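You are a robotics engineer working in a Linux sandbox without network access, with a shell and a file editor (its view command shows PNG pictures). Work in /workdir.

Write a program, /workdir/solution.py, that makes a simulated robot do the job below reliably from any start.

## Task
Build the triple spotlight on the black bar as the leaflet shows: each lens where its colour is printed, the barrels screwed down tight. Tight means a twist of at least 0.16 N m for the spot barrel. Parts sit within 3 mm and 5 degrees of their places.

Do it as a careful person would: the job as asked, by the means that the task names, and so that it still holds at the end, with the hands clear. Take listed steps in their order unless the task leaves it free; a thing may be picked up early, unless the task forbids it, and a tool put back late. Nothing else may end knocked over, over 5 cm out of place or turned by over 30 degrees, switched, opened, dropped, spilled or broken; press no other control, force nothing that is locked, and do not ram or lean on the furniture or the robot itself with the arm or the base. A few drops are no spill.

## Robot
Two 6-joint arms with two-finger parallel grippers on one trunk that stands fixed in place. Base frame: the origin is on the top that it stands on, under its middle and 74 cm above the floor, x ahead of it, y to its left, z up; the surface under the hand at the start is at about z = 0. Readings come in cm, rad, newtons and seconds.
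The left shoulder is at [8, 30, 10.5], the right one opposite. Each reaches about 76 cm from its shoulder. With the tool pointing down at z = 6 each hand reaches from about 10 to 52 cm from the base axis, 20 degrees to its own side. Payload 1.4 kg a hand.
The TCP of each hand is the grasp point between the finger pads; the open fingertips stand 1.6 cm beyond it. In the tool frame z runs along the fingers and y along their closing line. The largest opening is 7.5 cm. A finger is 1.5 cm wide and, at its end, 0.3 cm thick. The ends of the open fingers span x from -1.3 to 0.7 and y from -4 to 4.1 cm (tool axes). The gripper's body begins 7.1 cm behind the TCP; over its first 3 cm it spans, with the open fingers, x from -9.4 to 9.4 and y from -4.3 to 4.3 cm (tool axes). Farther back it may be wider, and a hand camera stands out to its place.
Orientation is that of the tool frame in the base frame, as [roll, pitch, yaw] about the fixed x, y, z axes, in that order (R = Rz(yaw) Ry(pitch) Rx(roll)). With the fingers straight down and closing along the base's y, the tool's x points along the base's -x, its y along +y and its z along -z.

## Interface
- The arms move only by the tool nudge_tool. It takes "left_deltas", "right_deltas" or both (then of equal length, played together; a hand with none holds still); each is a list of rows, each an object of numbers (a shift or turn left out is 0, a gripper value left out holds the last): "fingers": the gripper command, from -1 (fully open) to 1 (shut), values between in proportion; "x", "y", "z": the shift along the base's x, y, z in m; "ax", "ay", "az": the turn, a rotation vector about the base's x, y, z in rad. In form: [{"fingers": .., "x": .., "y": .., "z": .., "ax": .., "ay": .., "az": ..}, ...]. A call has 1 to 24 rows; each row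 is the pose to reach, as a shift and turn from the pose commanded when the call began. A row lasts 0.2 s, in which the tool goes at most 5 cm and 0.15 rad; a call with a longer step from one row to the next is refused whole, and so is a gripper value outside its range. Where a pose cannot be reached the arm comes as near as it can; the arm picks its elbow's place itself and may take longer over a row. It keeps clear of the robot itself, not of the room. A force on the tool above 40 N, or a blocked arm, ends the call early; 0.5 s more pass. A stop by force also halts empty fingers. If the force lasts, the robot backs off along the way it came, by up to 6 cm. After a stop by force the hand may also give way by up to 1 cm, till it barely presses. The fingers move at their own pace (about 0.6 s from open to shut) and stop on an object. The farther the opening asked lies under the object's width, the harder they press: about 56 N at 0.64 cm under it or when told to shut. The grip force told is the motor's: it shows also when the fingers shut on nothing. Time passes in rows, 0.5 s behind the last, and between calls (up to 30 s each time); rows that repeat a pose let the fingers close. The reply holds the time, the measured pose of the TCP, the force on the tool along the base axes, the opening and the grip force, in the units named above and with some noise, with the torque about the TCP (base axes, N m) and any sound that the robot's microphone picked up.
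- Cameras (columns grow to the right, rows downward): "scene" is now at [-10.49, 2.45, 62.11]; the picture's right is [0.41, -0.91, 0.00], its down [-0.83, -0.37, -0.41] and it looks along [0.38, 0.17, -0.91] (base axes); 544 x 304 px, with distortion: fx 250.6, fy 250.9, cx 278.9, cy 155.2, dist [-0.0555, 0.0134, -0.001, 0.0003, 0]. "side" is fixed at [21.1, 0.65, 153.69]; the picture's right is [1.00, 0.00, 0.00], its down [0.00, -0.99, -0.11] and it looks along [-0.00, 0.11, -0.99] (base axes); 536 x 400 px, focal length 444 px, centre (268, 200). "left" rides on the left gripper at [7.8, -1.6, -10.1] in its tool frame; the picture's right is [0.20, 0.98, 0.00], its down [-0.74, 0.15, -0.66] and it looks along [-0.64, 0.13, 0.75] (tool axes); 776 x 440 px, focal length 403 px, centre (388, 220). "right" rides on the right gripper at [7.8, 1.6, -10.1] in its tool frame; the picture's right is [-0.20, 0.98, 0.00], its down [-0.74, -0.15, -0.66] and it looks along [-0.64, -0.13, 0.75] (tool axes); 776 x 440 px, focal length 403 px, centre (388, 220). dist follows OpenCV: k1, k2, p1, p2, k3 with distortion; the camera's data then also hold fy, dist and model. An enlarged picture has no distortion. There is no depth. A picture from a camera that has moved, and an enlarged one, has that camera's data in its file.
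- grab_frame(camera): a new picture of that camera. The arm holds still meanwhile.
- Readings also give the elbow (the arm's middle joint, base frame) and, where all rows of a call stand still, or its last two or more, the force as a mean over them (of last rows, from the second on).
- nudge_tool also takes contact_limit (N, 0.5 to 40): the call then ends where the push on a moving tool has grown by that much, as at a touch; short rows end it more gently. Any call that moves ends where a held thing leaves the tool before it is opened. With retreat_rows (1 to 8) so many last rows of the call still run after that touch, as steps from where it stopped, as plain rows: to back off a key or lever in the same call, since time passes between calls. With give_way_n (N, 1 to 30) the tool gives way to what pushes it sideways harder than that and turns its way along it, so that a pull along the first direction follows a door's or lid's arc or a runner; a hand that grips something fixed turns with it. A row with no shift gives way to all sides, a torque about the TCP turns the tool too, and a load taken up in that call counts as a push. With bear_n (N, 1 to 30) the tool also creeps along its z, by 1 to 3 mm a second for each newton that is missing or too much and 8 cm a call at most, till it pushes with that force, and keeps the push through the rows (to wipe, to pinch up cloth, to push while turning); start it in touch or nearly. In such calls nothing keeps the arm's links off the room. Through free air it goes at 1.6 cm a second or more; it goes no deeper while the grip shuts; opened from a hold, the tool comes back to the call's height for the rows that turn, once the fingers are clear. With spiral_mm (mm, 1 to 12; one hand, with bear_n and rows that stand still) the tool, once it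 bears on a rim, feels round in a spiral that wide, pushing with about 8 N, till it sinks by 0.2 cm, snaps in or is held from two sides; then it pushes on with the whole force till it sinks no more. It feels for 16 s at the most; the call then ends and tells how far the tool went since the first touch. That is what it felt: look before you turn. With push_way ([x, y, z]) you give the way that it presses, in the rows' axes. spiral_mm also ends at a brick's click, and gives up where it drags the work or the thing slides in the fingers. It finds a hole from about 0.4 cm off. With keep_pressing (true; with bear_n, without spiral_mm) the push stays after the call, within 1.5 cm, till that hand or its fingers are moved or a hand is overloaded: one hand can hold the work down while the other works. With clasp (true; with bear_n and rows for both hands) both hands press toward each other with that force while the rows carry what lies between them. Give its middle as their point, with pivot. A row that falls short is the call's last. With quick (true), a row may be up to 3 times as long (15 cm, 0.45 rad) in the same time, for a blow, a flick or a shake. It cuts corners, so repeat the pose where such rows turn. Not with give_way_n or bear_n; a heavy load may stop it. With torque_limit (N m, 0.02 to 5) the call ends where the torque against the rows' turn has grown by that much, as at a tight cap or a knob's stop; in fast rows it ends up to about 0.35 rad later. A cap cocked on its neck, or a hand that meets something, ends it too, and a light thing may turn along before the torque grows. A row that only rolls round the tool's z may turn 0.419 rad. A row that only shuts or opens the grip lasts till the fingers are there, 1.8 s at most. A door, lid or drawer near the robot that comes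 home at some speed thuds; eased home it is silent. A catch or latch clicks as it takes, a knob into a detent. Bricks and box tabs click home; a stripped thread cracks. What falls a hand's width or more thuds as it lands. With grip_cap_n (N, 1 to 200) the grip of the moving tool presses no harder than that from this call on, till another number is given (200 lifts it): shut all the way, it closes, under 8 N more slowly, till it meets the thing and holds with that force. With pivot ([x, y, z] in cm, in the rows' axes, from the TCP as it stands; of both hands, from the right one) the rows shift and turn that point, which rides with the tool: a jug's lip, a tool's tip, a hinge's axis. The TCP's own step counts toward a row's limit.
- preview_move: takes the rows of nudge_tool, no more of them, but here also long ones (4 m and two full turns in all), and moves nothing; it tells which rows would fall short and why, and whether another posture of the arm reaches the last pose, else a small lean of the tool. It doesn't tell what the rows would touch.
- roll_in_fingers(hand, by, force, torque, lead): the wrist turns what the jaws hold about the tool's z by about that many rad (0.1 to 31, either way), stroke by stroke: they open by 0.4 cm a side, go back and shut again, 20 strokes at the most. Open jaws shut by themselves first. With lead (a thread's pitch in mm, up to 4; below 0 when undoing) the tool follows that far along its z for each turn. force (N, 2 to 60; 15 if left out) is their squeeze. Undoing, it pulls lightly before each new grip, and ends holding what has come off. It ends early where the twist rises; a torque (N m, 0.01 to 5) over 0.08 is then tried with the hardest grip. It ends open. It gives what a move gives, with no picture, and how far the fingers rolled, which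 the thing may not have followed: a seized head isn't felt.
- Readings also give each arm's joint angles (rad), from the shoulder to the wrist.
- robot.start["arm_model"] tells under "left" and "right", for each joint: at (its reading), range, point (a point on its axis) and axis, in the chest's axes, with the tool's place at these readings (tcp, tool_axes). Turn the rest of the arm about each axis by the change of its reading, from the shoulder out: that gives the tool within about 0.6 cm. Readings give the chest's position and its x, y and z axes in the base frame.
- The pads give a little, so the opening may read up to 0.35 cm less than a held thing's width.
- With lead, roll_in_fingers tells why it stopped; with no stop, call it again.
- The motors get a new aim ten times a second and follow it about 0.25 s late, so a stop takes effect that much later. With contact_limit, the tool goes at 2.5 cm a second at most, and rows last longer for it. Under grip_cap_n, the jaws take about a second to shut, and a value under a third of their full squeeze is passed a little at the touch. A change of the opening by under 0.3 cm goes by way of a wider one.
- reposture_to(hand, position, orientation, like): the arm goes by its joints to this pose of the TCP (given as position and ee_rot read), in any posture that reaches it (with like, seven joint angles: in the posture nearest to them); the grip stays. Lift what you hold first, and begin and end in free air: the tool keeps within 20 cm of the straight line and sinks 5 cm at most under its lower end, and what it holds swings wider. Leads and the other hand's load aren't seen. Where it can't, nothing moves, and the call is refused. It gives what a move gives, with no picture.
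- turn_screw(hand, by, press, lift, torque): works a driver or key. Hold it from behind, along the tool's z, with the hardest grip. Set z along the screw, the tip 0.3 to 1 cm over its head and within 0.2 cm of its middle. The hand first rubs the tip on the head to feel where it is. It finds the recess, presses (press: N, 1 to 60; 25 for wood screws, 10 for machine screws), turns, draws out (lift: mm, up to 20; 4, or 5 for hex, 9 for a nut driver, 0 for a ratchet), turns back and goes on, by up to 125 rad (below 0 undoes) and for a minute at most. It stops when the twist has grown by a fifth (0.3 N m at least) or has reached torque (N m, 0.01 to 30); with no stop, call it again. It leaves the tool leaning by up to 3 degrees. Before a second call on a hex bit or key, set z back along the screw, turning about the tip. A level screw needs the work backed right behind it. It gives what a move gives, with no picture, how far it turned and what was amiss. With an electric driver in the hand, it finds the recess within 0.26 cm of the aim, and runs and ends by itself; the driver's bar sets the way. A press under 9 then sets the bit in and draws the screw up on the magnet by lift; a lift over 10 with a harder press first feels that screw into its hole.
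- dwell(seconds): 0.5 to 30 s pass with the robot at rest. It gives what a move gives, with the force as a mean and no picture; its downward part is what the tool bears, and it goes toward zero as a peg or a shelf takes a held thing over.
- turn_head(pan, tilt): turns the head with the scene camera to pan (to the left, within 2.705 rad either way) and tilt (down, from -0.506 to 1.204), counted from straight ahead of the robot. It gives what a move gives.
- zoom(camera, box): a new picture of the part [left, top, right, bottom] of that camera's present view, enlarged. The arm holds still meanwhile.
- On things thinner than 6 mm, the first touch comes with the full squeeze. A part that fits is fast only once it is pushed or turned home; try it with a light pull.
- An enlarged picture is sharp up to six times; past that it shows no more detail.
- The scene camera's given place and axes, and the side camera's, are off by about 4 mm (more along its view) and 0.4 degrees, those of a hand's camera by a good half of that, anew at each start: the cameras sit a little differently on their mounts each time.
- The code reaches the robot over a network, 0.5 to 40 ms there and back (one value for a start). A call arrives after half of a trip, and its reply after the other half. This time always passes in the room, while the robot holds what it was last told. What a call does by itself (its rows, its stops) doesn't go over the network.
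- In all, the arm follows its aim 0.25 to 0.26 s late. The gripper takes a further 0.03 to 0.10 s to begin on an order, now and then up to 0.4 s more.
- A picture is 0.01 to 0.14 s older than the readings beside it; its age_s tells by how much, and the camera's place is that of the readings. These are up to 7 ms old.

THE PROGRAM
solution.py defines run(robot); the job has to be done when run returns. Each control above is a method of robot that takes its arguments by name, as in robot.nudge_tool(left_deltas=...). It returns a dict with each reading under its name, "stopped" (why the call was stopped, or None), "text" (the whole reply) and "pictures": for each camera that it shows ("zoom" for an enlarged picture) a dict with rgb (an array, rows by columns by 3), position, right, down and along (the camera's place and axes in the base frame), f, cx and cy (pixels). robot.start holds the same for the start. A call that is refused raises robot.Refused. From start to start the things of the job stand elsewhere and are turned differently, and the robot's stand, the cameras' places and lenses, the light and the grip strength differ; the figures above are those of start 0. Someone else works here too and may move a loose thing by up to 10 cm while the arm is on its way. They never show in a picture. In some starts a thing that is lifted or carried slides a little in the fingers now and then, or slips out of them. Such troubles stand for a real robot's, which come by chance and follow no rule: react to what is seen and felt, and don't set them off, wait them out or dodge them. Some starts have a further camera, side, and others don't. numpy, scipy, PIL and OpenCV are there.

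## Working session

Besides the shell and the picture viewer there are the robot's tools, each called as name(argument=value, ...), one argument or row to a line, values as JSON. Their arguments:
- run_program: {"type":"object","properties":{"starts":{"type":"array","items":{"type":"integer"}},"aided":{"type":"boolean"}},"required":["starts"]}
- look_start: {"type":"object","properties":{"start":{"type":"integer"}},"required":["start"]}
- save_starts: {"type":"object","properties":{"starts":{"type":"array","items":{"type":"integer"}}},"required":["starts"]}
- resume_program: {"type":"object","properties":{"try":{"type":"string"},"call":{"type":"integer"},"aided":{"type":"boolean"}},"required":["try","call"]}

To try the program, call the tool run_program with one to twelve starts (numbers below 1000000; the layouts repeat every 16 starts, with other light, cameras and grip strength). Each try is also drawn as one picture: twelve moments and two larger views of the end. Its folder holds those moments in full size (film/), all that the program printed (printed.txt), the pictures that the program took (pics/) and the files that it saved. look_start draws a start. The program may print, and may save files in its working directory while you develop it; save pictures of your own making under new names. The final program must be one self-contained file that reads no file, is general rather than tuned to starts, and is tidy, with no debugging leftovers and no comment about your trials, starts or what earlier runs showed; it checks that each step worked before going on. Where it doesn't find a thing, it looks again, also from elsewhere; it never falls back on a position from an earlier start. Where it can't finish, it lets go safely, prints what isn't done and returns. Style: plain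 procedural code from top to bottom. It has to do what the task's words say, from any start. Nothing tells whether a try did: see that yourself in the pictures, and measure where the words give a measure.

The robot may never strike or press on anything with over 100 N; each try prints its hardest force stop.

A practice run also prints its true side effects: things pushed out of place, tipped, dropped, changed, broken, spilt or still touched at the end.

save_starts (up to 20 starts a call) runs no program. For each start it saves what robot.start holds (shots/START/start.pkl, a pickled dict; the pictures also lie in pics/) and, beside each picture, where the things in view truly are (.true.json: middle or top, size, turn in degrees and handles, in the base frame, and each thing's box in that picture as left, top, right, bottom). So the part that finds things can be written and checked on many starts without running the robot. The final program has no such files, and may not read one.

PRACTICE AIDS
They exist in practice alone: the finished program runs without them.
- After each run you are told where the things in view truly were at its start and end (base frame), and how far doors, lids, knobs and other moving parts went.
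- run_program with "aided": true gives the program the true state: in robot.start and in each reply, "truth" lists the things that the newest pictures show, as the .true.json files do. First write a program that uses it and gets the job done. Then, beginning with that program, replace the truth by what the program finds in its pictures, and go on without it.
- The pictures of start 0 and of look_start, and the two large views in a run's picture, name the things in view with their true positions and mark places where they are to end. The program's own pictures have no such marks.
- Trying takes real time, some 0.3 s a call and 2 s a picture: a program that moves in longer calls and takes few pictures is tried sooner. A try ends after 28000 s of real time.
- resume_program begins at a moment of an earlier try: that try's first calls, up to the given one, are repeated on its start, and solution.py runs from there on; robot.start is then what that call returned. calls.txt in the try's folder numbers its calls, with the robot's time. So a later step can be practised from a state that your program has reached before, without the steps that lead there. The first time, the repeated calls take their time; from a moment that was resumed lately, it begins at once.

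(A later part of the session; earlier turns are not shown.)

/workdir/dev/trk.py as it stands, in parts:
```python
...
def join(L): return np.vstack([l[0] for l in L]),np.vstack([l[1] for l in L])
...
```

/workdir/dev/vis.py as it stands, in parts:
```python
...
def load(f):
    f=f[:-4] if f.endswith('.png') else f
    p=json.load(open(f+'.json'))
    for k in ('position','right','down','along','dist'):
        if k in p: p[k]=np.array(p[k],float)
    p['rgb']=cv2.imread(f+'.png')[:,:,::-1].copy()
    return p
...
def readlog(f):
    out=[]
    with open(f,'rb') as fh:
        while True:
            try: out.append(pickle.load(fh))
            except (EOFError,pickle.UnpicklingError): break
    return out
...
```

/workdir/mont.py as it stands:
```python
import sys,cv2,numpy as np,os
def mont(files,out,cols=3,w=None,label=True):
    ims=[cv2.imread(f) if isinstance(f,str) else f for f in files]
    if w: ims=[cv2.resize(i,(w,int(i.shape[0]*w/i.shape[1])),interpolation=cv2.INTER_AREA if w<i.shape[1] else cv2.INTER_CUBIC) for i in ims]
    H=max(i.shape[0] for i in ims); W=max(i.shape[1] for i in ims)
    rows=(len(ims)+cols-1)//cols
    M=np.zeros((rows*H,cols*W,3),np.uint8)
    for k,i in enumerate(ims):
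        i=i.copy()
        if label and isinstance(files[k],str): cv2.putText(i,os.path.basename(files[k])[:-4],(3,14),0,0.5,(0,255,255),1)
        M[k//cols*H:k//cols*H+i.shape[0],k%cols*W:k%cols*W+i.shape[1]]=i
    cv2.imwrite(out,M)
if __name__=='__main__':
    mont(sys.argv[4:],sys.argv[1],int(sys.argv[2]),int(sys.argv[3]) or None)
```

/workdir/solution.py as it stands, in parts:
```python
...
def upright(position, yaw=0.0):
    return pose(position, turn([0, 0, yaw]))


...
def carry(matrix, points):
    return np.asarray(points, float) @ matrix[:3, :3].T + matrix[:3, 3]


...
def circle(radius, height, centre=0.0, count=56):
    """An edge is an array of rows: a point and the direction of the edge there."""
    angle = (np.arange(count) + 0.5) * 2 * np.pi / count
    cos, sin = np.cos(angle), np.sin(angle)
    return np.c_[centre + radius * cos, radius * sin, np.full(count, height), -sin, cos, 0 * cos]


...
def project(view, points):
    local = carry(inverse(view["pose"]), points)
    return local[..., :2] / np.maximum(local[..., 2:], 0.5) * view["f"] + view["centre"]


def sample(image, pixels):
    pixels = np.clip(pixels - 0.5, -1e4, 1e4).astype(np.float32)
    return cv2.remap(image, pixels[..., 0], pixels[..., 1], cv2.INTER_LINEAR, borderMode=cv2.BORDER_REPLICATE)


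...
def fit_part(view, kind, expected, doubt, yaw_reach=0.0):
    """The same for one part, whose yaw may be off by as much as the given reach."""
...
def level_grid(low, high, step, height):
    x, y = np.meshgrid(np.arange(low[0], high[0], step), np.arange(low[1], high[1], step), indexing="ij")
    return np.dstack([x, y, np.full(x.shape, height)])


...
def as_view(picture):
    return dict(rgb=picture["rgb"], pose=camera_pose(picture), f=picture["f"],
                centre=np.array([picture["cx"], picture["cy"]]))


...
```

```bash
cd /workdir; sed -n 20,75p runs/033_start118/trace.txt | cut -c1-220; cat > dev/ofs.py <<'E'
import re,glob,numpy as np,sys
np.set_printoptions(precision=2,suppress=True)
rows={}
for f in sorted(sum([glob.glob('/workdir/runs/%s_*/trace.txt'%p) for p in sys.argv[1:]],[])):
    kind=hand=None; last=None
    for l in open(f):
        m=re.search(r"approach (left|right) \('(\w+)'",l)
        if m: hand,kind=m.groups()
        m=re.search(r"measure .* rel \[([^\]]*)\]",l)
        if m: last=np.array(m.group(1).split(),float)
        m=re.search(r"inspect \[[^\]]*\] \[([^\]]*)\]",l)
        if m: rows.setdefault(kind,[]).append(np.r_[np.array(m.group(1).split(),float),last])
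for k,v in rows.items():
    v=np.array(v); a=np.hypot(v[:,0],v[:,1]); b=np.hypot(v[:,6],v[:,7])
    print(k,len(v),'after',np.percentile(a,(10,50,90,100)),'before',np.percentile(b,(10,50,90,100)),'z',np.percentile(v[:,2],(10,50,90)))
E
python3 dev/ofs.py 033 026 025
```

```text
  62   sink_by 0.90 went 0.91 F [0.4, 1.0, 1.6]
  63   measure [sink 0.93,bar 0.97] rel [-0.1  0.5  3.9  0.4  0.   0.4] inhand [ 0.1  0.1 -0.   0.  -0.1  0. ] bias [ 2.  -1.4 -0.1 -8.6  1.2 -0. ]
  64   sink_by 0.79 went 0.41 F [1.2, 0.2, 7.1]
  65   measure [sink 0.93,bar 0.99] rel [ 0.4 -0.  -0.   0.6 -0.1  0.4] inhand [ 0.1  0.2 -0.1  0.1 -0.1 -0.1] bias [ 2.  -1.5 -0.  -8.3  1.1 -0.1]
  68   inspect [sink 0.89,bar 0.95] [ 0.4 -0.   0.   1.2 -0.2  0.1] bias [ 1.7 -1.5 -0.1 -8.3  1.5 -0.4]
  69  approach left ('sink', None) at [47.3 29.3] seat 2 spot None cost 0.2 tilt 0 head 5.24->6.28  t=95 real=198
  75   sight_part True [sink 0.92] change [ 2.8 -2.8  0.   0.   0.  -2.4] bias [ 0.1 -1.5  0.   0.   0.   1.6]
  75  approach True
  75  pick_up 
  77   sight_part True [sink 0.88,sink 0.96] change [-0.7 -0.3 -0.  -0.   0.   0.8] bias [-0.  -1.2  0.   0.   0.   0.5]
  79   sight_part True [sink 0.98] change [-0.1 -0.1 -0.  -0.  -0.  -0.1] bias [-0.  -1.3  0.   0.   0.   0.1]
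  80   sink_by 0.26 went 0.19 F [0.4, -0.7, 1.7]
  81   grip True 4.08
  82  mount 
  85   measure [sink 0.86,bar 0.97] rel [-4.5  8.7 49.  -1.8  0.6  0.3] inhand [ 0.1  0.2  0.   0.1 -0.   0.3] bias [  0.6  -1.8   0.3 -10.4  -1.5  -2.4]
  87   measure [sink 0.85,bar 0.90] rel [ 1.1 -2.8 17.5 -0.2 -0.9 -0.1] inhand [-0.   0.1  0.1 -0.   0.   0.1] bias [  0.9  -2.   -0.2 -10.2  -1.7  -2.3]
  89   measure [sink 0.97,bar 0.98] rel [ 1.8 -2.7 14.1 -0.1 -0.8 -0.1] inhand [-0.   0.   0.  -0.  -0.  -0.2] bias [  0.8  -2.   -0.2 -10.5  -2.   -1.9]
  91   measure [sink 0.97,bar 0.98] rel [ 0.3 -1.1 11.9  0.4 -0.3 -0.1] inhand [-0.   0.   0.   0.  -0.  -0.1] bias [  0.8  -2.   -0.2 -10.4  -2.2  -2. ]
  93   measure [sink 0.98,bar 0.99] rel [ 0.4 -1.4 12.6  0.5 -0.4  0.1] inhand [ 0. -0. -0. -0.  0. -0.] bias [  0.7  -2.   -0.1 -10.3  -1.9  -2.1]
  95   measure [sink 0.97,bar 0.98] rel [ 1.3 -0.  12.   0.8 -0.6  0.3] inhand [ 0. -0. -0. -0. -0.  0.] bias [  0.7  -2.   -0.1 -10.4  -1.9  -2.3]
  96   sink_by 0.85 went 0.62 F [0.5, -1.8, 0.9]
  97   measure [sink 0.98,bar 0.99] rel [ 0.6 -0.7  5.8  0.6 -0.4  0.3] inhand [-0. -0. -0. -0.  0.  0.] bias [  0.7  -2.   -0.2 -10.3  -1.9  -2.1]
  98   sink_by 0.98 went 0.60 F [1.9, -1.0, 7.1]
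  99   measure [sink 0.96,bar 0.99] rel [ 0.6 -0.8 -0.3  0.3 -0.2  0.2] inhand [-0.  -0.1 -0.1 -0.2  0.   0. ] bias [  0.7  -2.1  -0.3 -10.2  -2.2  -1.9]
 102   inspect [sink 0.91,bar 0.82] [ 0.7  0.3 -0.2 -1.   0.5  0.4] bias [  0.6  -2.4  -0.1 -10.2  -2.   -2.5]
 103  approach left ('sink', None) at [27.2 25.3] seat 1 spot None cost 1.1 tilt -0.2 head 1.31->3.27  t=158 real=300
 107   sight_part True [sink 0.83] change [-0.3  3.6  0.  -0.  -0.   0.2] bias [ 1.5 -1.5  0.  -4.4 -0.7  2.2]
 107  approach True
 107  pick_up 
 109   sight_part True [sink 0.93,cup 0.93,sink 0.92] change [ 0.1 -3.  -0.   0.   0.  -0.9] bias [-0.3 -1.5  0.1 -4.4 -0.7  0.3]
 111   sight_part True [sink 0.97] change [ 0.1  0.6 -0.   0.  -0.   0.1] bias [-0.4 -1.5  0.1 -4.4 -0.7  0.5]
 112   sink_by 0.29 went 0.28 F [0.5, -0.8, 1.7]
 113   grip True 4.08
 114  mount 
 119   measure [sink 0.82,bar 0.85] rel [-3.7 -1.3 54.   1.  -0.  -0.5] inhand [-0.8 -0.8 -0.2 -0.1 -0.   0.1] bias [ -0.   -0.7  -0.  -10.7  -4.8  -3. ]
 121   measure [sink 0.86,bar 0.78] rel [ 1.7 -0.4 17.2  0.7 -0.1  0.2] inhand [-0.  -0.  -0.1 -0.1  0.  -0.1] bias [ -0.1  -0.9   0.1 -10.7  -4.4  -2.6]
 123   measure [sink 0.96,bar 0.78] rel [ 4.2 -1.3  9.7  0.6 -0.5  0.4] inhand [ 0.1 -0.2  0.3  0.   0.   0. ] bias [ -0.4  -0.6   0.  -10.6  -4.1  -2.8]
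 125   measure [sink 0.95,bar 0.89] rel [ 1.2 -1.1 14.  -0.  -0.5  0. ] inhand [ 0.  0.  0.  0. -0. -0.] bias [ -0.5  -0.5  -0.  -10.8  -4.3  -2.6]
 127   measure [sink 0.96,bar 0.88] rel [ 1.1 -0.5 11.   0.3 -0.4 -0.1] inhand [ 0.  0. -0.  0. -0. -0.] bias [ -0.5  -0.5  -0.  -10.7  -4.6  -2.8]
 129   measure [sink 0.96,bar 0.89] rel [ 2.3 -0.  11.9  0.4 -0.7  0.2] inhand [ 0.  -0.1  0.  -0.1 -0.   0. ] bias [ -0.5  -0.5  -0.  -10.7  -4.3  -2.8]
 130   sink_by 0.84 went 0.29 F [-1.2, -1.7, 6.2]
 131   measure [sink 0.96,bar 0.93] rel [ 3.1 -0.   9.   0.4 -0.8  0.2] inhand [ 0. -0.  0. -0. -0.  0.] bias [ -0.6  -0.5  -0.1 -10.6  -4.   -2.6]
 133   send left {'bear_n': 8, 'spiral_mm': 3, 'push_way': [0, 0, -1]} F [-0.2, -0.7, 3.5] M [-0.06, 0.1, -0.01] stopped in row 4 (left hand): it sank and bears again, or is held from two sides; the commanded pose is now
 134   measure [sink 0.91,bar 0.95] rel [ 0.  -0.2 -0.3 -0.4  0.1 -0.1] inhand [-0.1 -0.   0.7  0.4  0.1  0.2] bias [-0.6 -0.4  0.  -9.7 -3.6 -3. ]
 137   inspect [sink 0.95,bar 0.90] [ 0.2  0.7 -0.3  1.2  0.4 -0.3] bias [-0.6 -0.5  0.1 -9.3 -3.2 -3.7]
 138  approach right ('led', None) at [ 18.6 -13.1] seat 0 spot None cost 0.1 tilt 0 head 0.00->0.39  t=229 real=417
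 145   sight_part True [led 0.95] change [ 0.1 -3.7  0.  -0.  -0.  55.1] bias [ 1.8 -0.4  0.  -0.4  0.1 -1.5]
 145  approach False
 145  approach right ('led', None) at [ 19.6 -13.2] seat 0 spot None cost 0.1 tilt 0 head 0.92->0.26  t=254 real=460
 148   sight_part True [lens 0.82,led 0.92,led 0.88] change [ 0.5 -0.1  0.  -0.  -0.  -0.1] bias [ 1.5  0.1 -0.  -0.5  0.1 -2.7]
 148  approach True
 148  pick_up 
 150   sight_part False [led 0.86,led 0.02] change [ 0.  0.  0.  0.  0. -0.] bias [ 1.5  0.1 -0.  -0.5  0.1 -2.7]
 151   sight_part True [led 0.51] change [-17.   45.3   0.    0.    0.  -15.4] bias [  3.2  -1.    0.   -0.5   0.1 -15.7]
 153   sight_part False [led 0.43] change [ 0.  0.  0. -0. -0.  0.] bias [  3.2  -1.    0.   -0.5   0.1 -15.7]
 154   sight_part True [led 0.88] change [-7.9 10.6 -0.  -0.  -0.   0.4] bias [ 1.8 -0.2 -0.  -0.5  0.1 -3.8]
sink 108 after [0.22 0.63 1.16 2.83] before [0.18 0.59 1.14 3.2 ] z [-0.83 -0.3   0.53]
led 108 after [0.32 0.81 1.31 2.28] before [0.32 0.78 1.4  2.4 ] z [-0.7   0.    0.63]
cup 106 after [0.41 0.9  1.38 1.9 ] before [0.47 0.96 1.61 2.61] z [-1.3  -0.4   0.45]
lens 98 after [0.41 0.94 1.73 2.71] before [0.4  0.98 1.97 3.2 ] z [-1.09  0.1   1.39]
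```

```bash
cd /workdir; cat > dev/ofs2.py <<'E'
import sys,glob; sys.path.insert(0,'/workdir/dev')
from vis import *
import numpy as np
for d in sorted(sum([glob.glob('/workdir/runs/%s'%p) for p in sys.argv[1:]],[])):
    try: log=readlog(d+'/log.pkl')
    except Exception as e: print(d,e); continue
    bar=None; seen={}; out={}
    for i,(n,k,r) in enumerate(log):
        if n=='note' or not isinstance(r,dict): continue
        T=r.get('truth',[])
        for x in T:
            if x['name']=='ceiling bar': bar=(np.array(x['centre']),np.radians(x['yaw']))
        for x in T:
            if 'lens' in x['name'] and bar and abs(x['centre'][2]-8.4)<0.15:
                s={'amber':-10,'white':0,'blue':10}[x['name'].split()[0]]
                c=np.array(x['centre'][:2]); o=c-bar[0][:2]-s*np.array([np.cos(bar[1]),np.sin(bar[1])])
                bs=[b for b in T if b['name']=='spot barrel' and np.linalg.norm(np.array(b['centre'][:2])-c)<1.5]
                z=bs[0]['centre'][2] if bs else None
                key=(tuple(c),tuple(bs[0]['centre']) if bs else None)
                if np.linalg.norm(o)<1 and seen.get(s)!=key and (bs or s not in seen):
                    seen[s]=key; out.setdefault(s,[]).append('%d:L%.1f,%.1f%s'%(i,*c,' B%.1f,%.1f,%.1f'%tuple(bs[0]['centre']) if bs else ''))
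    print(d,len(log),bar and bar[0])
    for s,v in out.items(): print('  ',s,' | '.join(v))
E
python3 dev/ofs2.py 033_start118 033_start105 033_start108 | cut -c1-900
```

```text
/workdir/runs/033_start105 988 [33.1  6.1  1.7]
   10 552:L33.5,16.1 | 627:L33.3,16.1 B33.4,16.3,13.9 | 629:L33.3,16.1 B33.4,16.3,13.0 | 631:L33.3,16.1 B33.4,16.3,11.3 | 633:L33.3,16.2 B33.3,16.3,9.2 | 635:L33.3,16.2 B33.3,16.2,7.4 | 641:L33.3,16.2 B33.2,16.1,6.4 | 651:L33.3,16.2 B33.2,16.1,6.3 | 660:L33.3,16.2 B33.2,16.1,6.2 | 674:L33.3,16.2 B33.1,16.1,6.2 | 675:L33.3,16.2 B33.1,16.1,6.1 | 683:L33.3,16.2 B33.1,16.1,6.0 | 692:L33.3,16.2 B33.1,16.1,5.9 | 765:L33.2,16.2 B33.1,16.1,5.9 | 966:L33.3,16.2 B33.1,16.1,5.9
   0 579:L33.4,6.2 | 875:L33.3,6.2 B33.4,5.9,13.3 | 877:L33.3,6.2 B33.3,6.1,13.4 | 879:L33.3,6.2 B33.0,6.1,13.1 | 881:L33.3,6.2 B33.1,6.1,12.9 | 883:L33.3,6.1 B33.1,6.1,11.5 | 885:L33.1,6.1 B33.1,6.0,8.8 | 887:L33.1,6.1 B33.1,6.1,8.1 | 889:L33.1,6.1 B33.0,6.1,7.3 | 891:L33.1,6.1 B33.0,6.1,7.2 | 893:L33.1,6.2 B33.1,6.2,7.5 | 895:L33.1,6.2 B33.1,6.1,6.4 | 907:L33.1,6.2 B33.1,6.1,6.3 | 920:L33.1,6.2 B33.1,6.1,6.2 | 935:L33.1,6.2 B33.1,6.1,6.1 | 943:L33.1,6.2 B33.1,6.1,6.0 | 952:L33.1,6.2 B33.1,6.1,5.9
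   -10 603:L33.2,-3.8 | 725:L33.2,-3.8 B33.4,-4.0,13.5 | 727:L33.2,-3.8 B33.4,-3.7,13.0 | 729:L33.2,-3.8 B33.4,-3.7,11.6 | 731:L33.2,-3.8 B33.3,-3.8,9.2 | 733:L33.2,-3.8 B33.3,-3.7,7.5 | 734:L33.2,-3.8 B33.4,-3.7,7.5 | 735:L33.2,-3.7 B33.5,-3.7,7.7 | 737:L33.2,-3.7 B33.2,-3.9,7.1 | 739:L33.2,-3.7 B33.4,-3.9,7.4 | 741:L33.2,-3.7 B33.3,-3.9,6.5 | 743:L33.2,-3.7 B33.3,-3.9,6.4 | 751:L33.2,-3.7 B33.3,-3.9,6.3 | 766:L33.2,-3.7 B33.3,-3.9,6.2 | 778:L33.2,-3.7 B33.2,-3.9,6.2 | 780:L33.2,-3.7 B33.2,-3.9,6.1 | 800:L33.2,-3.7 B33.2,-3.9,6.0 | 814:L33.2,-3.7 B33.2,-3.9,5.9 | 820:L33.1,-3.7 B33.2,-3.9,5.9 | 966:L33.2,-3.7 B33.2,-3.9,5.9
/workdir/runs/033_start108 890 [30.1  3.7  1.7]
   10 471:L31.3,-6.3 | 548:L31.3,-6.3 B31.2,-6.4,14.3 | 550:L31.3,-6.3 B31.2,-6.3,13.2 | 552:L31.3,-6.3 B31.2,-6.2,11.9 | 554:L31.3,-6.3 B31.1,-6.3,9.7 | 556:L31.2,-6.3 B31.2,-6.2,7.5 | 558:L31.2,-6.3 B31.2,-6.2,6.7 | 560:L31.2,-6.3 B31.2,-6.2,6.6 | 561:L31.2,-6.3 B31.3,-6.3,6.4 | 569:L31.2,-6.3 B31.3,-6.3,6.3 | 582:L31.2,-6.3 B31.3,-6.3,6.2 | 597:L31.2,-6.3 B31.3,-6.3,6.1 | 606:L31.2,-6.3 B31.3,-6.3,6.0 | 614:L31.2,-6.3 B31.3,-6.3,5.9 | 621:L31.1,-6.3 B31.3,-6.3,5.9 | 622:L31.1,-6.3 B31.2,-6.3,5.9 | 623:L31.0,-6.3 B31.2,-6.3,5.9 | 677:L31.0,-6.3 B31.1,-6.3,5.9 | 686:L31.0,-6.3 B31.2,-6.3,5.9 | 687:L31.0,-6.3 B31.1,-6.3,5.9 | 688:L31.0,-6.3 B31.2,-6.3,5.9 | 689:L31.0,-6.3 B31.1,-6.3,5.9 | 694:L31.0,-6.3 B31.2,-6.3,5.9 | 736:L31.0,-6.3 B31.1,-6.3,5.9 | 744:L31.0,-6.2 B31.1,-6.3,5.9
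   0 494:L30.1,3.7 | 780:L30.0,3.7 B30.2,3.5,13.5 | 782:L30.0,3.7 B30.1,3.6,13.2 | 784:L30.0,3.7 B30.2,3.8,11.6 | 786:L30.0,3.6 B30.0,3.6,8.6 | 788:L29.9,3.7 B30.0,3.7,8.2 | 789:L29.9,3.7 B30.0,3.7,7.6 | 791:L29.9,3.7 B30.1,3.7,7.4 | 793:L29.9,3.7 B29.9,3.5,6.9 | 795:L29.9,3.7 B30.1,3.8,7.3 | 797:L29.9,3.7 B30.1,3.6,6.4 | 809:L29.9,3.7 B30.1,3.6,6.3 | 819:L29.9,3.7 B30.1,3.6,6.2 | 832:L29.9,3.7 B30.1,3.6,6.1 | 846:L29.9,3.7 B30.1,3.6,6.0 | 852:L29.9,3.7 B30.1,3.7,6.0 | 853:L29.9,3.7 B30.1,3.6,6.0 | 854:L29.9,3.7 B30.1,3.6,5.9 | 859:L30.0,3.7 B30.1,3.7,5.9
   -10 524:L28.8,13.6 | 661:L28.8,13.6 B29.2,13.7,13.4 | 663:L28.8,13.6 B29.0,13.7,12.7 | 665:L28.8,13.6 B28.9,13.7,11.5 | 667:L28.8,13.6 B29.0,13.7,9.4 | 669:L28.8,13.6 B29.0,13.7,7.3 | 671:L29.2,13.5 B29.0,13.7,7.1 | 673:L29.2,13.5 B29.2,13.5,7.2 | 675:L29.2,13.5 B29.0,13.5,7.1 | 677:L29.1,13.5 B29.0,13.6,6.4 | 687:L29.1,13.5 B29.0,13.6,6.3 | 696:L29.1,13.5 B29.0,13.6,6.2 | 710:L29.2,13.5 B29.0,13.6,6.2 | 711:L29.2,13.5 B29.0,13.6,6.1 | 719:L29.2,13.5 B29.0,13.6,6.0 | 728:L29.2,13.5 B29.0,13.6,5.9 | 758:L29.2,13.4 B29.0,13.6,5.9 | 797:L29.2,13.5 B29.0,13.6,5.9
/workdir/runs/033_start118 960 [31.5 -6.5  1.7]
   10 365:L31.5,-16.6 | 562:L31.5,-16.6 B32.0,-16.5,13.9 | 564:L31.5,-16.6 B31.7,-16.4,13.2 | 566:L31.5,-16.6 B31.8,-16.4,11.6 | 568:L31.5,-16.6 B31.7,-16.4,9.8 | 570:L31.5,-16.5 B31.6,-16.4,7.8 | 572:L31.5,-16.5 B31.4,-16.5,7.3 | 574:L31.5,-16.5 B31.5,-16.4,7.5 | 576:L31.5,-16.5 B31.5,-16.4,6.7 | 578:L31.4,-16.5 B31.5,-16.5,6.4 | 590:L31.4,-16.5 B31.5,-16.5,6.3 | 603:L31.4,-16.5 B31.5,-16.5,6.2 | 609:L31.5,-16.5 B31.5,-16.5,6.2 | 618:L31.5,-16.5 B31.5,-16.5,6.1 | 627:L31.5,-16.5 B31.5,-16.5,6.0 | 635:L31.5,-16.5 B31.5,-16.5,5.9 | 643:L31.5,-16.4 B31.5,-16.5,5.9 | 670:L31.4,-16.4 B31.5,-16.5,5.9 | 919:L31.5,-16.4 B31.5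,-16.5,5.9
   0 395:L31.7,-6.3 | 732:L31.7,-6.3 B31.7,-6.6,13.6 | 734:L31.7,-6.3 B31.7,-6.5,12.7 | 736:L31.7,-6.3 B31.7,-6.5,11.4 | 738:L31.7,-6.4 B31.6,-6.5,9.4 | 740:L31.6,-6.4 B31.5,-6.5,7.4 | 742:L31.6,-6.4 B31.5,-6.5,6.6 | 744:L31.6,-6.4 B31.5,-6.5,6.4 | 759:L31.6,-6.4 B31.5,-6.5,6.3 | 768:L31.6,-6.4 B31.5,-6.5,6.2 | 783:L31.6,-6.4 B31.5,-6.5,6.1 | 792:L31.6,-6.4 B31.5,-6.5,6.0 | 800:L31.6,-6.4 B31.5,-6.5,5.9
   -10 438:L31.9,3.4 | 834:L31.6,3.5 B31.9,3.7,13.7 | 836:L31.6,3.5 B31.7,3.6,13.1 | 838:L31.6,3.5 B31.8,3.5,13.2 | 840:L31.6,3.5 B31.7,3.6,12.7 | 842:L31.6,3.5 B31.7,3.6,11.8 | 844:L31.6,3.5 B31.6,3.5,9.0 | 846:L31.6,3.5 B31.6,3.6,7.4 | 848:L31.6,3.5 B31.6,3.7,7.7 | 850:L31.6,3.5 B31.7,3.5,7.3 | 852:L31.6,3.5 B31.7,3.6,7.6 | 854:L31.6,3.5 B31.6,3.5,6.4 | 869:L31.6,3.5 B31.6,3.5,6.3 | 888:L31.7,3.5 B31.6,3.5,6.3 | 889:L31.7,3.5 B31.6,3.5,6.2 | 895:L31.6,3.5 B31.6,3.5,6.2 | 896:L31.7,3.5 B31.6,3.5,6.2 | 902:L31.6,3.5 B31.6,3.5,6.2 | 903:L31.6,3.5 B31.6,3.5,6.1 | 911:L31.6,3.5 B31.6,3.5,6.0 | 918:L31.7,3.5 B31.6,3.5,6.0 | 925:L31.7,3.5 B31.6,3.5,5.9 | 932:L31.6,3.5 B31.6,3.5,5.9
```

```bash
cd /workdir; cat > dev/ofs3.py <<'E'
import sys,glob; sys.path.insert(0,'/workdir/dev')
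from vis import *
import numpy as np, collections
cnt=collections.Counter(); fin=collections.Counter()
for d in sorted(sum([glob.glob('/workdir/runs/%s'%p) for p in sys.argv[1:]],[])):
    try: log=readlog(d+'/log.pkl')
    except Exception as e: continue
    seen=set(); last={}
    for i,(n,k,r) in enumerate(log):
        if n=='note' or not isinstance(r,dict): continue
        T=r.get('truth',[])
        for x in T:
            if 'lens' in x['name'] and abs(x['centre'][2]-8.4)<0.15:
                c=np.array(x['centre'][:2])
                for b in T:
                    if b['name']=='spot barrel' and np.linalg.norm(np.array(b['centre'][:2])-c)<1.5 and b['centre'][2]<6.35:
                        o=tuple(sorted(np.abs(np.round((c-b['centre'][:2])*10)).astype(int).tolist(),reverse=True))
                        key=(tuple(c),tuple(b['centre'][:2]))
                        if key not in seen: seen.add(key); cnt[o]+=1
                        if b['centre'][2]<5.95: last[x['name']]=o
    fin.update(last.values())
print('all',sorted(cnt.items())); print('final',sorted(fin.items()))
E
time python3 dev/ofs3.py '033_*' '026_*' '025_*' '024_*' '022_*'
```

```text
all [((0, 0), 43), ((1, 0), 110), ((1, 1), 80), ((2, 0), 43), ((2, 1), 67), ((2, 2), 20), ((3, 0), 5), ((3, 1), 5), ((3, 2), 1)]
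final [((0, 0), 19), ((1, 0), 41), ((1, 1), 27), ((2, 0), 16), ((2, 1), 21), ((2, 2), 7), ((3, 1), 1), ((3, 2), 1)]
real	0m18.170s
user	0m9.192s
sys	0m1.855s
```

```bash
cd /workdir; F=""; for s in 340 341 342 343 344 345 346 347 348 349 350 351; do F="$F runs/040_start$s/pics/$(ls runs/040_start$s/pics | grep zoom.png | sort -n | tail -1)"; done; python3 mont.py /tmp/ends.png 3 520 $F; python3 - <<'E'
import numpy as np, collections
obs={(0,0):43,(1,0):110,(1,1):80,(2,0):43,(2,1):67,(2,2):20,(3,0):5,(3,1):5,(3,2):1}
rng=np.random.default_rng(0); N=400000
z=rng.normal(size=(N,2)); u=rng.random((N,2))
for r in (2.0,2.2,2.3,2.4,2.5,2.7,3.0,3.5):
    best=[]
    for s in np.arange(0.9,2.0,0.05):
        o=z*s; m=np.hypot(*o.T); o=o*np.minimum(1,r/m)[:,None]
        d=np.abs(np.round(u+o)-np.round(u)).astype(int); k=d.max(1)*10+d.min(1); p=np.bincount(k,minlength=60)/N
        best.append((sum(n*np.log(p[a*10+b]+1e-7) for (a,b),n in obs.items()),s))
    print(r,'%.1f sigma %.2f'%max(best))
E
```

```text
2.0 -802.4 sigma 1.20
2.2 -686.9 sigma 1.20
2.3 -676.9 sigma 1.20
2.4 -672.4 sigma 1.20
2.5 -671.0 sigma 1.15
2.7 -671.3 sigma 1.15
3.0 -673.9 sigma 1.15
3.5 -676.4 sigma 1.10
```

View /tmp/ends.png

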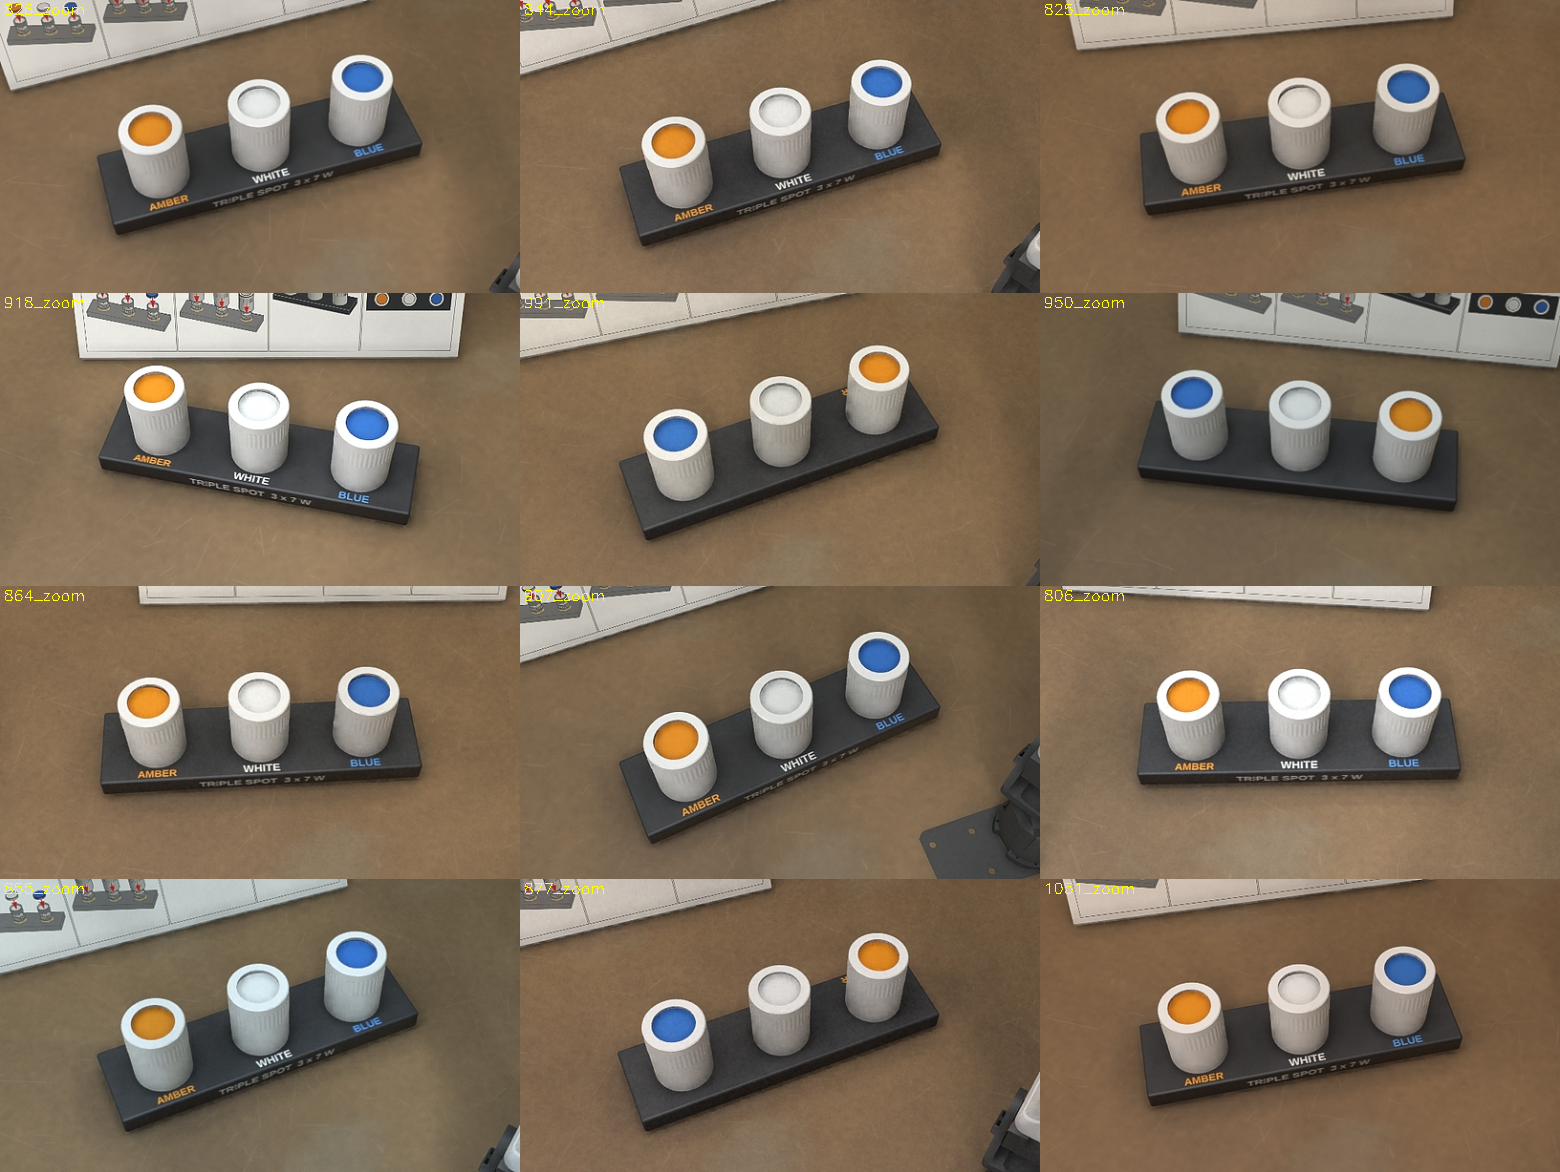

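```bash
cd /workdir; python3 - <<'E'
import json,glob,numpy as np,os
fs=sorted(glob.glob('runs/040_start342/pics/*zoom.json'),key=lambda f:int(os.path.basename(f).split('_')[0]))
print(json.load(open(fs[-3])).keys())
for f in fs[-75:]:
    j=json.load(open(f)); p=np.array(j['position']); a=np.array(j['along'])
    f_=j['f']; cx,cy=j['cx'],j['cy']
    d=a+np.array(j['right'])*(388-cx)/f_+np.array(j['down'])*(220-cy)/f_
    q=p+d*(7-p[2])/d[2]
    print(os.path.basename(f)[:3],q.round(0)[:2],end='; ')
E
```

```text
dict_keys(['position', 'right', 'down', 'along', 'f', 'cx', 'cy', 'age_s'])
493 [ 36. -17.]; 495 [ 35. -17.]; 501 [ 31. -14.]; 503 [ 32. -16.]; 511 [ 32. -16.]; 520 [ 32. -16.]; 528 [ 32. -17.]; 536 [ 32. -17.]; 545 [ 32. -17.]; 553 [ 32. -17.]; 561 [ 32. -17.]; 570 [ 32. -17.]; 574 [ 40. -33.]; 575 [ 40. -28.]; 577 [ 41. -26.]; 579 [ 41. -26.]; 586 [25. -8.]; 589 [27. -4.]; 591 [27. -4.]; 593 [27. -4.]; 595 [27. -4.]; 597 [28. -4.]; 599 [29. -5.]; 601 [29. -5.]; 603 [30. -5.]; 605 [30. -5.]; 607 [30. -6.]; 609 [30. -5.]; 611 [30. -6.]; 613 [30. -6.]; 618 [31. -4.]; 620 [32. -6.]; 629 [32. -6.]; 631 [32. -6.]; 633 [32. -6.]; 635 [32. -6.]; 643 [32. -6.]; 645 [32. -6.]; 653 [32. -6.]; 662 [32. -6.]; 670 [32. -6.]; 678 [32. -6.]; 687 [32. -7.]; 689 [32. -6.]; 695 [32. -6.]; 698 [ 50. -12.]; 699 [ 42. -10.]; 701 [ 42. -10.]; 703 [39. -9.]; 708 [41. 16.]; 710 [46. 13.]; 712 [44. 12.]; 714 [42. 10.]; 716 [39.  8.]; 718 [37.  7.]; 721 [36.  6.]; 723 [36.  7.]; 725 [36.  6.]; 727 [35.  6.]; 729 [35.  6.]; 737 [35.  6.]; 739 [32.  4.]; 746 [31.  4.]; 748 [32.  4.]; 750 [31.  4.]; 758 [31.  4.]; 765 [31.  4.]; 772 [31.  4.]; 779 [31.  4.]; 786 [31.  4.]; 794 [31.  4.]; 801 [31.  4.]; 808 [31.  4.]; 816 [31.  4.]; 825 [ 21. -15.]; 
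```

View /workdir/runs/040_start342/pics/695_zoom.png

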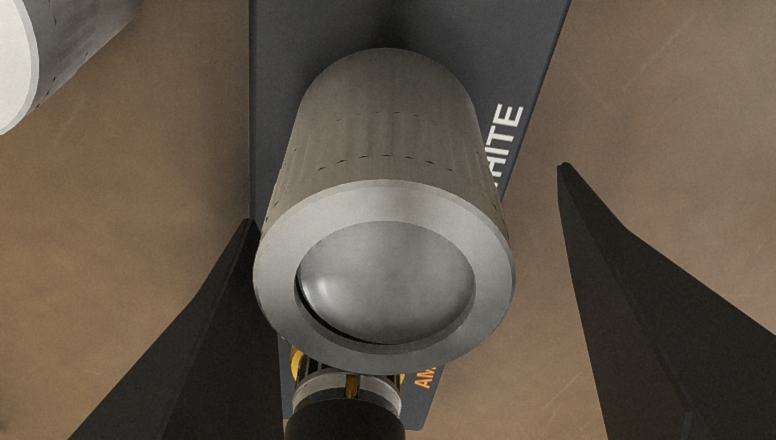

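```bash
cd /workdir; cat > dev/lensofs.py <<'E'
import json,numpy as np,cv2,importlib.util
from scipy.optimize import least_squares
sp=importlib.util.spec_from_file_location('S','/workdir/solution.py'); S=importlib.util.module_from_spec(sp); sp.loader.exec_module(S)
for n in (695,689,687,678):
    j=json.load(open('runs/040_start342/pics/%d_zoom.json'%n)); j['rgb']=cv2.imread('runs/040_start342/pics/%d_zoom.png'%n)[:,:,::-1].copy()
    v=S.as_view(j)
    P,m=S.fit_part(v,'barrel',S.upright((31.5,-6.5,2.4)),S.FAR,np.pi/2)
    P,m=S.fit_part(v,'barrel',P,S.NEAR,np.pi/2)
    g=S.level_grid((-3,-3),(3,3),0.01,6.6); im=S.sample(j['rgb'].astype(np.float32),S.project(v,S.carry(P,g.reshape(-1,3))).reshape(*g.shape[:2],2))
    gray=im.mean(2); pts=[]
    for a in np.radians(np.arange(0,360,3)):
        r=np.arange(1.5,2.15,0.005); prof=cv2.remap(gray,(300+100*r*np.sin(a)).astype(np.float32)[None],(300+100*r*np.cos(a)).astype(np.float32)[None],cv2.INTER_LINEAR)[0]
        k=prof.argmin()
        if prof[k]<0.3*prof[:30].mean():
            lvl=(prof[k]+prof[max(0,k-25)])/2; e=k
            while e>0 and prof[e]<lvl: e-=1
            pts.append((r[e]*np.cos(a),r[e]*np.sin(a)))
    pts=np.array(pts)
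    for R in (2.12,2.2):
        f=least_squares(lambda c:np.linalg.norm(pts-c,axis=1)-R,[0,0],loss='soft_l1',f_scale=0.02)
        print(n,'merit %.2f'%m,len(pts),'R',R,'offset',(P[:2,:2]@f.x).round(3),'|%.3f|'%np.linalg.norm(f.x),'rms %.3f'%np.std(f.fun),'min r %.3f'%np.linalg.norm(pts,axis=1).min())
    if n==695:
        im=np.clip(im*1.5,0,255).astype(np.uint8).copy()
        for p in pts: cv2.circle(im,(int(300+100*p[1]),int(300+100*p[0])),1,(255,0,0),-1)
        cv2.circle(im,(300,300),193,(0,255,0),1); cv2.imwrite('/tmp/lo.png',im[:,:,::-1])
E
python3 dev/lensofs.py
```

```text
695 merit 0.94 30 R 2.12 offset [-0.236 -0.156] |0.283| rms 0.010 min r 1.830
695 merit 0.94 30 R 2.2 offset [-0.291 -0.221] |0.366| rms 0.014 min r 1.830
689 merit 0.95 30 R 2.12 offset [-0.229 -0.154] |0.276| rms 0.009 min r 1.830
689 merit 0.95 30 R 2.2 offset [-0.285 -0.219] |0.360| rms 0.009 min r 1.830
687 merit 0.96 31 R 2.12 offset [-0.243 -0.142] |0.282| rms 0.009 min r 1.835
687 merit 0.96 31 R 2.2 offset [-0.298 -0.208] |0.364| rms 0.014 min r 1.835
678 merit 0.97 31 R 2.12 offset [-0.232 -0.174] |0.290| rms 0.012 min r 1.825
678 merit 0.97 31 R 2.2 offset [-0.286 -0.241] |0.374| rms 0.017 min r 1.825
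```

View /tmp/lo.png

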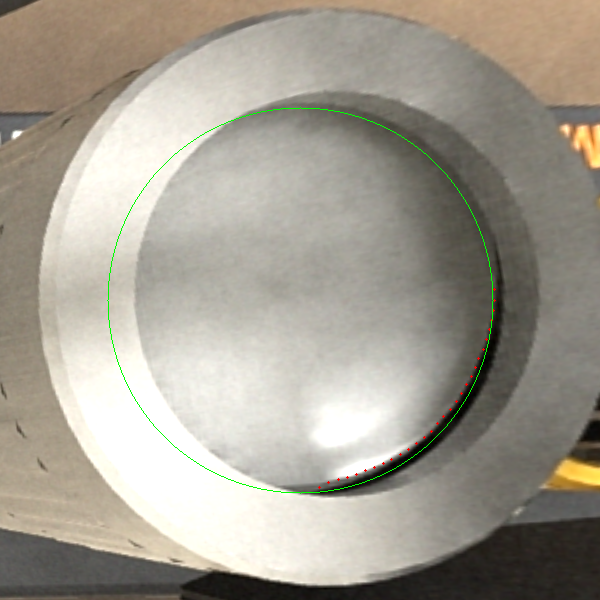

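```bash
cd /workdir; cat > dev/ofs4.py <<'E'
import sys,glob; sys.path.insert(0,'/workdir/dev')
from vis import *
import numpy as np, collections
np.set_printoptions(precision=2,suppress=True)
R=[]
for d in sorted(sum([glob.glob('/workdir/runs/%s'%p) for p in sys.argv[1:]],[])):
    try: log=readlog(d+'/log.pkl')
    except Exception as e: continue
    rec={}; bar=None; spir=[]
    for i,(n,k,r) in enumerate(log):
        if n=='note' or not isinstance(r,dict): continue
        if isinstance(k,dict) and 'spiral_mm' in k: spir.append(i)
        T=r.get('truth',[])
        for x in T:
            if x['name']=='ceiling bar': bar=np.array(x['centre'][:2])
        for x in T:
            if 'lens' in x['name'] and abs(x['centre'][2]-8.4)<0.15:
                c=np.array(x['centre'][:2])
                for b in T:
                    if b['name']=='spot barrel' and np.linalg.norm(np.array(b['centre'][:2])-c)<2.5:
                        rec.setdefault(x['name'],[]).append((i,b['centre'][2],c-bar,np.array(b['centre'][:2])-bar))
    for name,v in rec.items():
        if v[-1][1]>5.95 or v[0][1]<12: continue
        seat=np.mean([q[3] for q in v if q[1]<6.35],axis=0)
        st=[[q for q in v if q[1]>12.3][-1],[q for q in v if q[1]<10.2][0],[q for q in v if q[1]<8.0][0],[q for q in v if q[1]<6.45][0],v[-1]]
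        ns=sum(st[0][0]<s<st[3][0] for s in spir)
        R.append(np.r_[[np.linalg.norm(q[2]-seat) for q in st],ns]); 
        if R[-1][4]>0.24: print(d[-14:],name,R[-1],[q[0] for q in st])
R=np.array(R); print(len(R),'rms by stage',np.sqrt((R[:,:5]**2).mean(0)),'share>0.24',(R[:,:5]>0.24).mean(0))
for ns in range(4):
    q=R[np.minimum(R[:,5],3)==ns]
    if len(q): print(ns,len(q),np.sqrt((q[:,:5]**2).mean(0)),(q[:,:5]>0.24).mean(0))
E
python3 dev/ofs4.py '033_*' '026_*' '025_*' '024_*' '022_*'
```

```text
ns/024_start64 blue lens [0.18 0.18 0.18 0.32 0.25 0.  ] [841, 844, 846, 855, 1041]
ns/025_start83 amber lens [0.02 0.16 0.16 0.16 0.24 0.  ] [588, 591, 593, 605, 799]
ns/025_start87 amber lens [0.16 0.25 0.25 0.25 0.3  0.  ] [675, 678, 680, 689, 1025]
ns/025_start90 blue lens [0.28 0.28 0.28 0.19 0.33 0.  ] [527, 530, 532, 534, 836]
ns/025_start90 white lens [0.2  0.22 0.22 0.32 0.32 0.  ] [623, 626, 628, 633, 836]
s/026_start103 white lens [0.1  0.1  0.22 0.28 0.28 0.  ] [647, 650, 652, 656, 774]
s/026_start106 amber lens [0.05 0.11 0.18 0.18 0.27 0.  ] [743, 746, 750, 755, 847]
ns/026_start88 amber lens [0.2  0.2  0.2  0.2  0.27 0.  ] [704, 707, 709, 720, 917]
ns/026_start95 blue lens [0.18 0.18 0.18 0.18 0.28 0.  ] [534, 537, 539, 545, 857]
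s/033_start105 blue lens [0.17 0.19 0.19 0.19 0.28 0.  ] [630, 633, 635, 641, 987]
s/033_start108 amber lens [0.2  0.2  0.2  0.13 0.27 0.  ] [664, 667, 669, 677, 889]
s/033_start111 blue lens [0.18 0.18 0.18 0.18 0.28 0.  ] [448, 451, 453, 458, 835]
s/033_start112 white lens [0.14 0.14 0.22 0.28 0.36 1.  ] [567, 570, 572, 586, 767]
s/033_start112 amber lens [0.16 0.16 0.26 0.26 0.26 0.  ] [674, 677, 679, 684, 767]
s/033_start267 white lens [0.   0.14 0.32 0.28 0.28 0.  ] [765, 768, 770, 781, 877]
130 rms by stage [0.16 0.16 0.17 0.17 0.17] share>0.24 [0.07 0.05 0.08 0.09 0.12]
0 128 [0.16 0.16 0.17 0.17 0.16] [0.07 0.05 0.08 0.09 0.11]
1 2 [0.12 0.19 0.22 0.25 0.29] [0.  0.  0.  0.5 0.5]
```

```bash
cd /workdir; for p in 022 024 025 026 033 034 040; do echo $p $(ls runs/${p}_*/pics 2>/dev/null | wc -l); done; cat > dev/lensofs2.py <<'E'
import json,numpy as np,cv2,importlib.util,glob,os,sys
from scipy.optimize import least_squares
sp=importlib.util.spec_from_file_location('S','/workdir/solution.py'); S=importlib.util.module_from_spec(sp); sp.loader.exec_module(S)
def aim(j,z):
    p=np.array(j['position']); d=np.array(j['along'])+np.array(j['right'])*(388-j['cx'])/j['f']+np.array(j['down'])*(220-j['cy'])/j['f']
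    return p+d*(z-p[2])/d[2]
def meas(f,q):
    j=json.load(open(f)); j['rgb']=cv2.imread(f[:-4]+'png')[:,:,::-1].copy(); v=S.as_view(j)
    P,m=S.fit_part(v,'barrel',S.upright((*q[:2],2.4)),S.FAR,np.pi/2)
    P,m=S.fit_part(v,'barrel',P,S.NEAR,np.pi/2)
    if m<0.7: return 'merit %.2f'%m
    g=S.level_grid((-3,-3),(3,3),0.01,6.6); im=S.sample(j['rgb'].astype(np.float32),S.project(v,S.carry(P,g.reshape(-1,3))).reshape(*g.shape[:2],2))
    gray=im.max(2); pts=[]
    for a in np.radians(np.arange(0,360,3)):
        r=np.arange(1.5,2.05,0.005); prof=cv2.remap(gray,(300+100*r*np.sin(a)).astype(np.float32)[None],(300+100*r*np.cos(a)).astype(np.float32)[None],cv2.INTER_LINEAR)[0]
        k=prof.argmin()
        if prof[k]<0.3*prof[:30].mean():
            lvl=(prof[k]+prof[max(0,k-25)])/2; e=k
            while e>0 and prof[e]<lvl: e-=1
            pts.append((r[e]*np.cos(a),r[e]*np.sin(a)))
    if len(pts)<8: return '-'
    pts=np.array(pts); fit=least_squares(lambda c:np.linalg.norm(pts-c,axis=1)-2.12,[0,0],loss='soft_l1',f_scale=0.02)
    cv2.imwrite('/tmp/lo_%03d_%s_%s.png'%(1000*np.linalg.norm(fit.x),f.split('/')[1],os.path.basename(f)[:-10]),np.clip(im*1.5,0,255).astype(np.uint8)[60:540,60:540,::-1])
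    return 'n%d %.3f(%.3f)'%(len(pts),np.linalg.norm(fit.x),np.std(fit.fun))
for d in sorted(sum([glob.glob('runs/%s'%p) for p in sys.argv[1:]],[])):
    fs=sorted(glob.glob(d+'/pics/*zoom.json'),key=lambda f:int(os.path.basename(f).split('_')[0]))
    if not fs: continue
    Q=[aim(json.load(open(f)),6.6) for f in fs]; N=[int(os.path.basename(f).split('_')[0]) for f in fs]; out=[]
    for i in range(6,len(fs)-1):
        if np.linalg.norm(Q[i+1]-Q[i])>2.5 and all(np.linalg.norm(Q[i-k]-Q[i])<1.2 for k in range(1,6)) and N[i]-N[i-5]>24:
            out.append(meas(fs[i],Q[i]))
    print(d[5:],out,flush=True)
E
rm -f /tmp/lo_*; (python3 dev/lensofs2.py '040_*' '034_*' '033_*' > /tmp/a.txt &  python3 dev/lensofs2.py '026_*' '025_*' '024_*' '022_*' > /tmp/b.txt; wait); cat /tmp/a.txt /tmp/b.txt | grep "n[0-9]"; cat /tmp/a.txt /tmp/b.txt | grep -o "'-'" | wc -l;  cat /tmp/a.txt /tmp/b.txt | grep -o "merit" | wc -l
```

```text
022 7989
024 8489
025 7231
026 7087
033 6971
034 6569
040 6879
033_start119 ['-', 'n9 0.220(0.012)', 'n17 0.133(0.004)']
033_start141 ['-', '-', 'n10 0.159(0.032)']
033_start267 ['-', 'n29 0.239(0.011)']
033_start283 ['-', 'n10 0.267(0.011)', 'n25 0.219(0.006)']
034_start301 ['n30 0.254(0.008)', 'n13 0.187(0.008)', '-']
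034_start302 ['-', '-', 'n8 0.235(0.007)']
034_start303 ['-', 'n14 0.210(0.003)', '-']
034_start307 ['-', 'n9 0.179(0.002)', 'n30 0.211(0.011)']
034_start312 ['n21 0.190(0.010)', '-', '-']
034_start314 ['-', '-', 'n31 0.220(0.006)']
040_start340 ['-', 'n12 0.209(0.007)', '-']
040_start342 ['-', 'n30 0.284(0.011)', 'n17 0.180(0.003)']
040_start346 ['n18 0.239(0.012)', '-', '-']
040_start350 ['n8 0.236(0.002)', '-', '-']
040_start351 ['n20 0.207(0.008)', '-', '-']
024_start64 ['-', 'n18 0.584(0.077)', '-']
024_start70 ['-', 'n11 0.170(0.003)', '-']
024_start73 ['-', 'n23 0.141(0.007)']
024_start76 ['n12 0.180(0.004)', '-', '-']
025_start81 ['-', '-', 'n15 0.167(0.005)']
025_start83 ['-', 'n22 0.239(0.006)', '-']
025_start87 ['n30 0.265(0.009)', 'n10 0.158(0.004)', '-']
025_start90 ['n17 0.218(0.007)', '-', '-']
026_start88 ['-', '-', 'n19 0.144(0.005)']
026_start92 ['n8 0.288(0.011)', '-', '-']
026_start95 ['-', 'n20 0.195(0.005)', '-']
156
0
```

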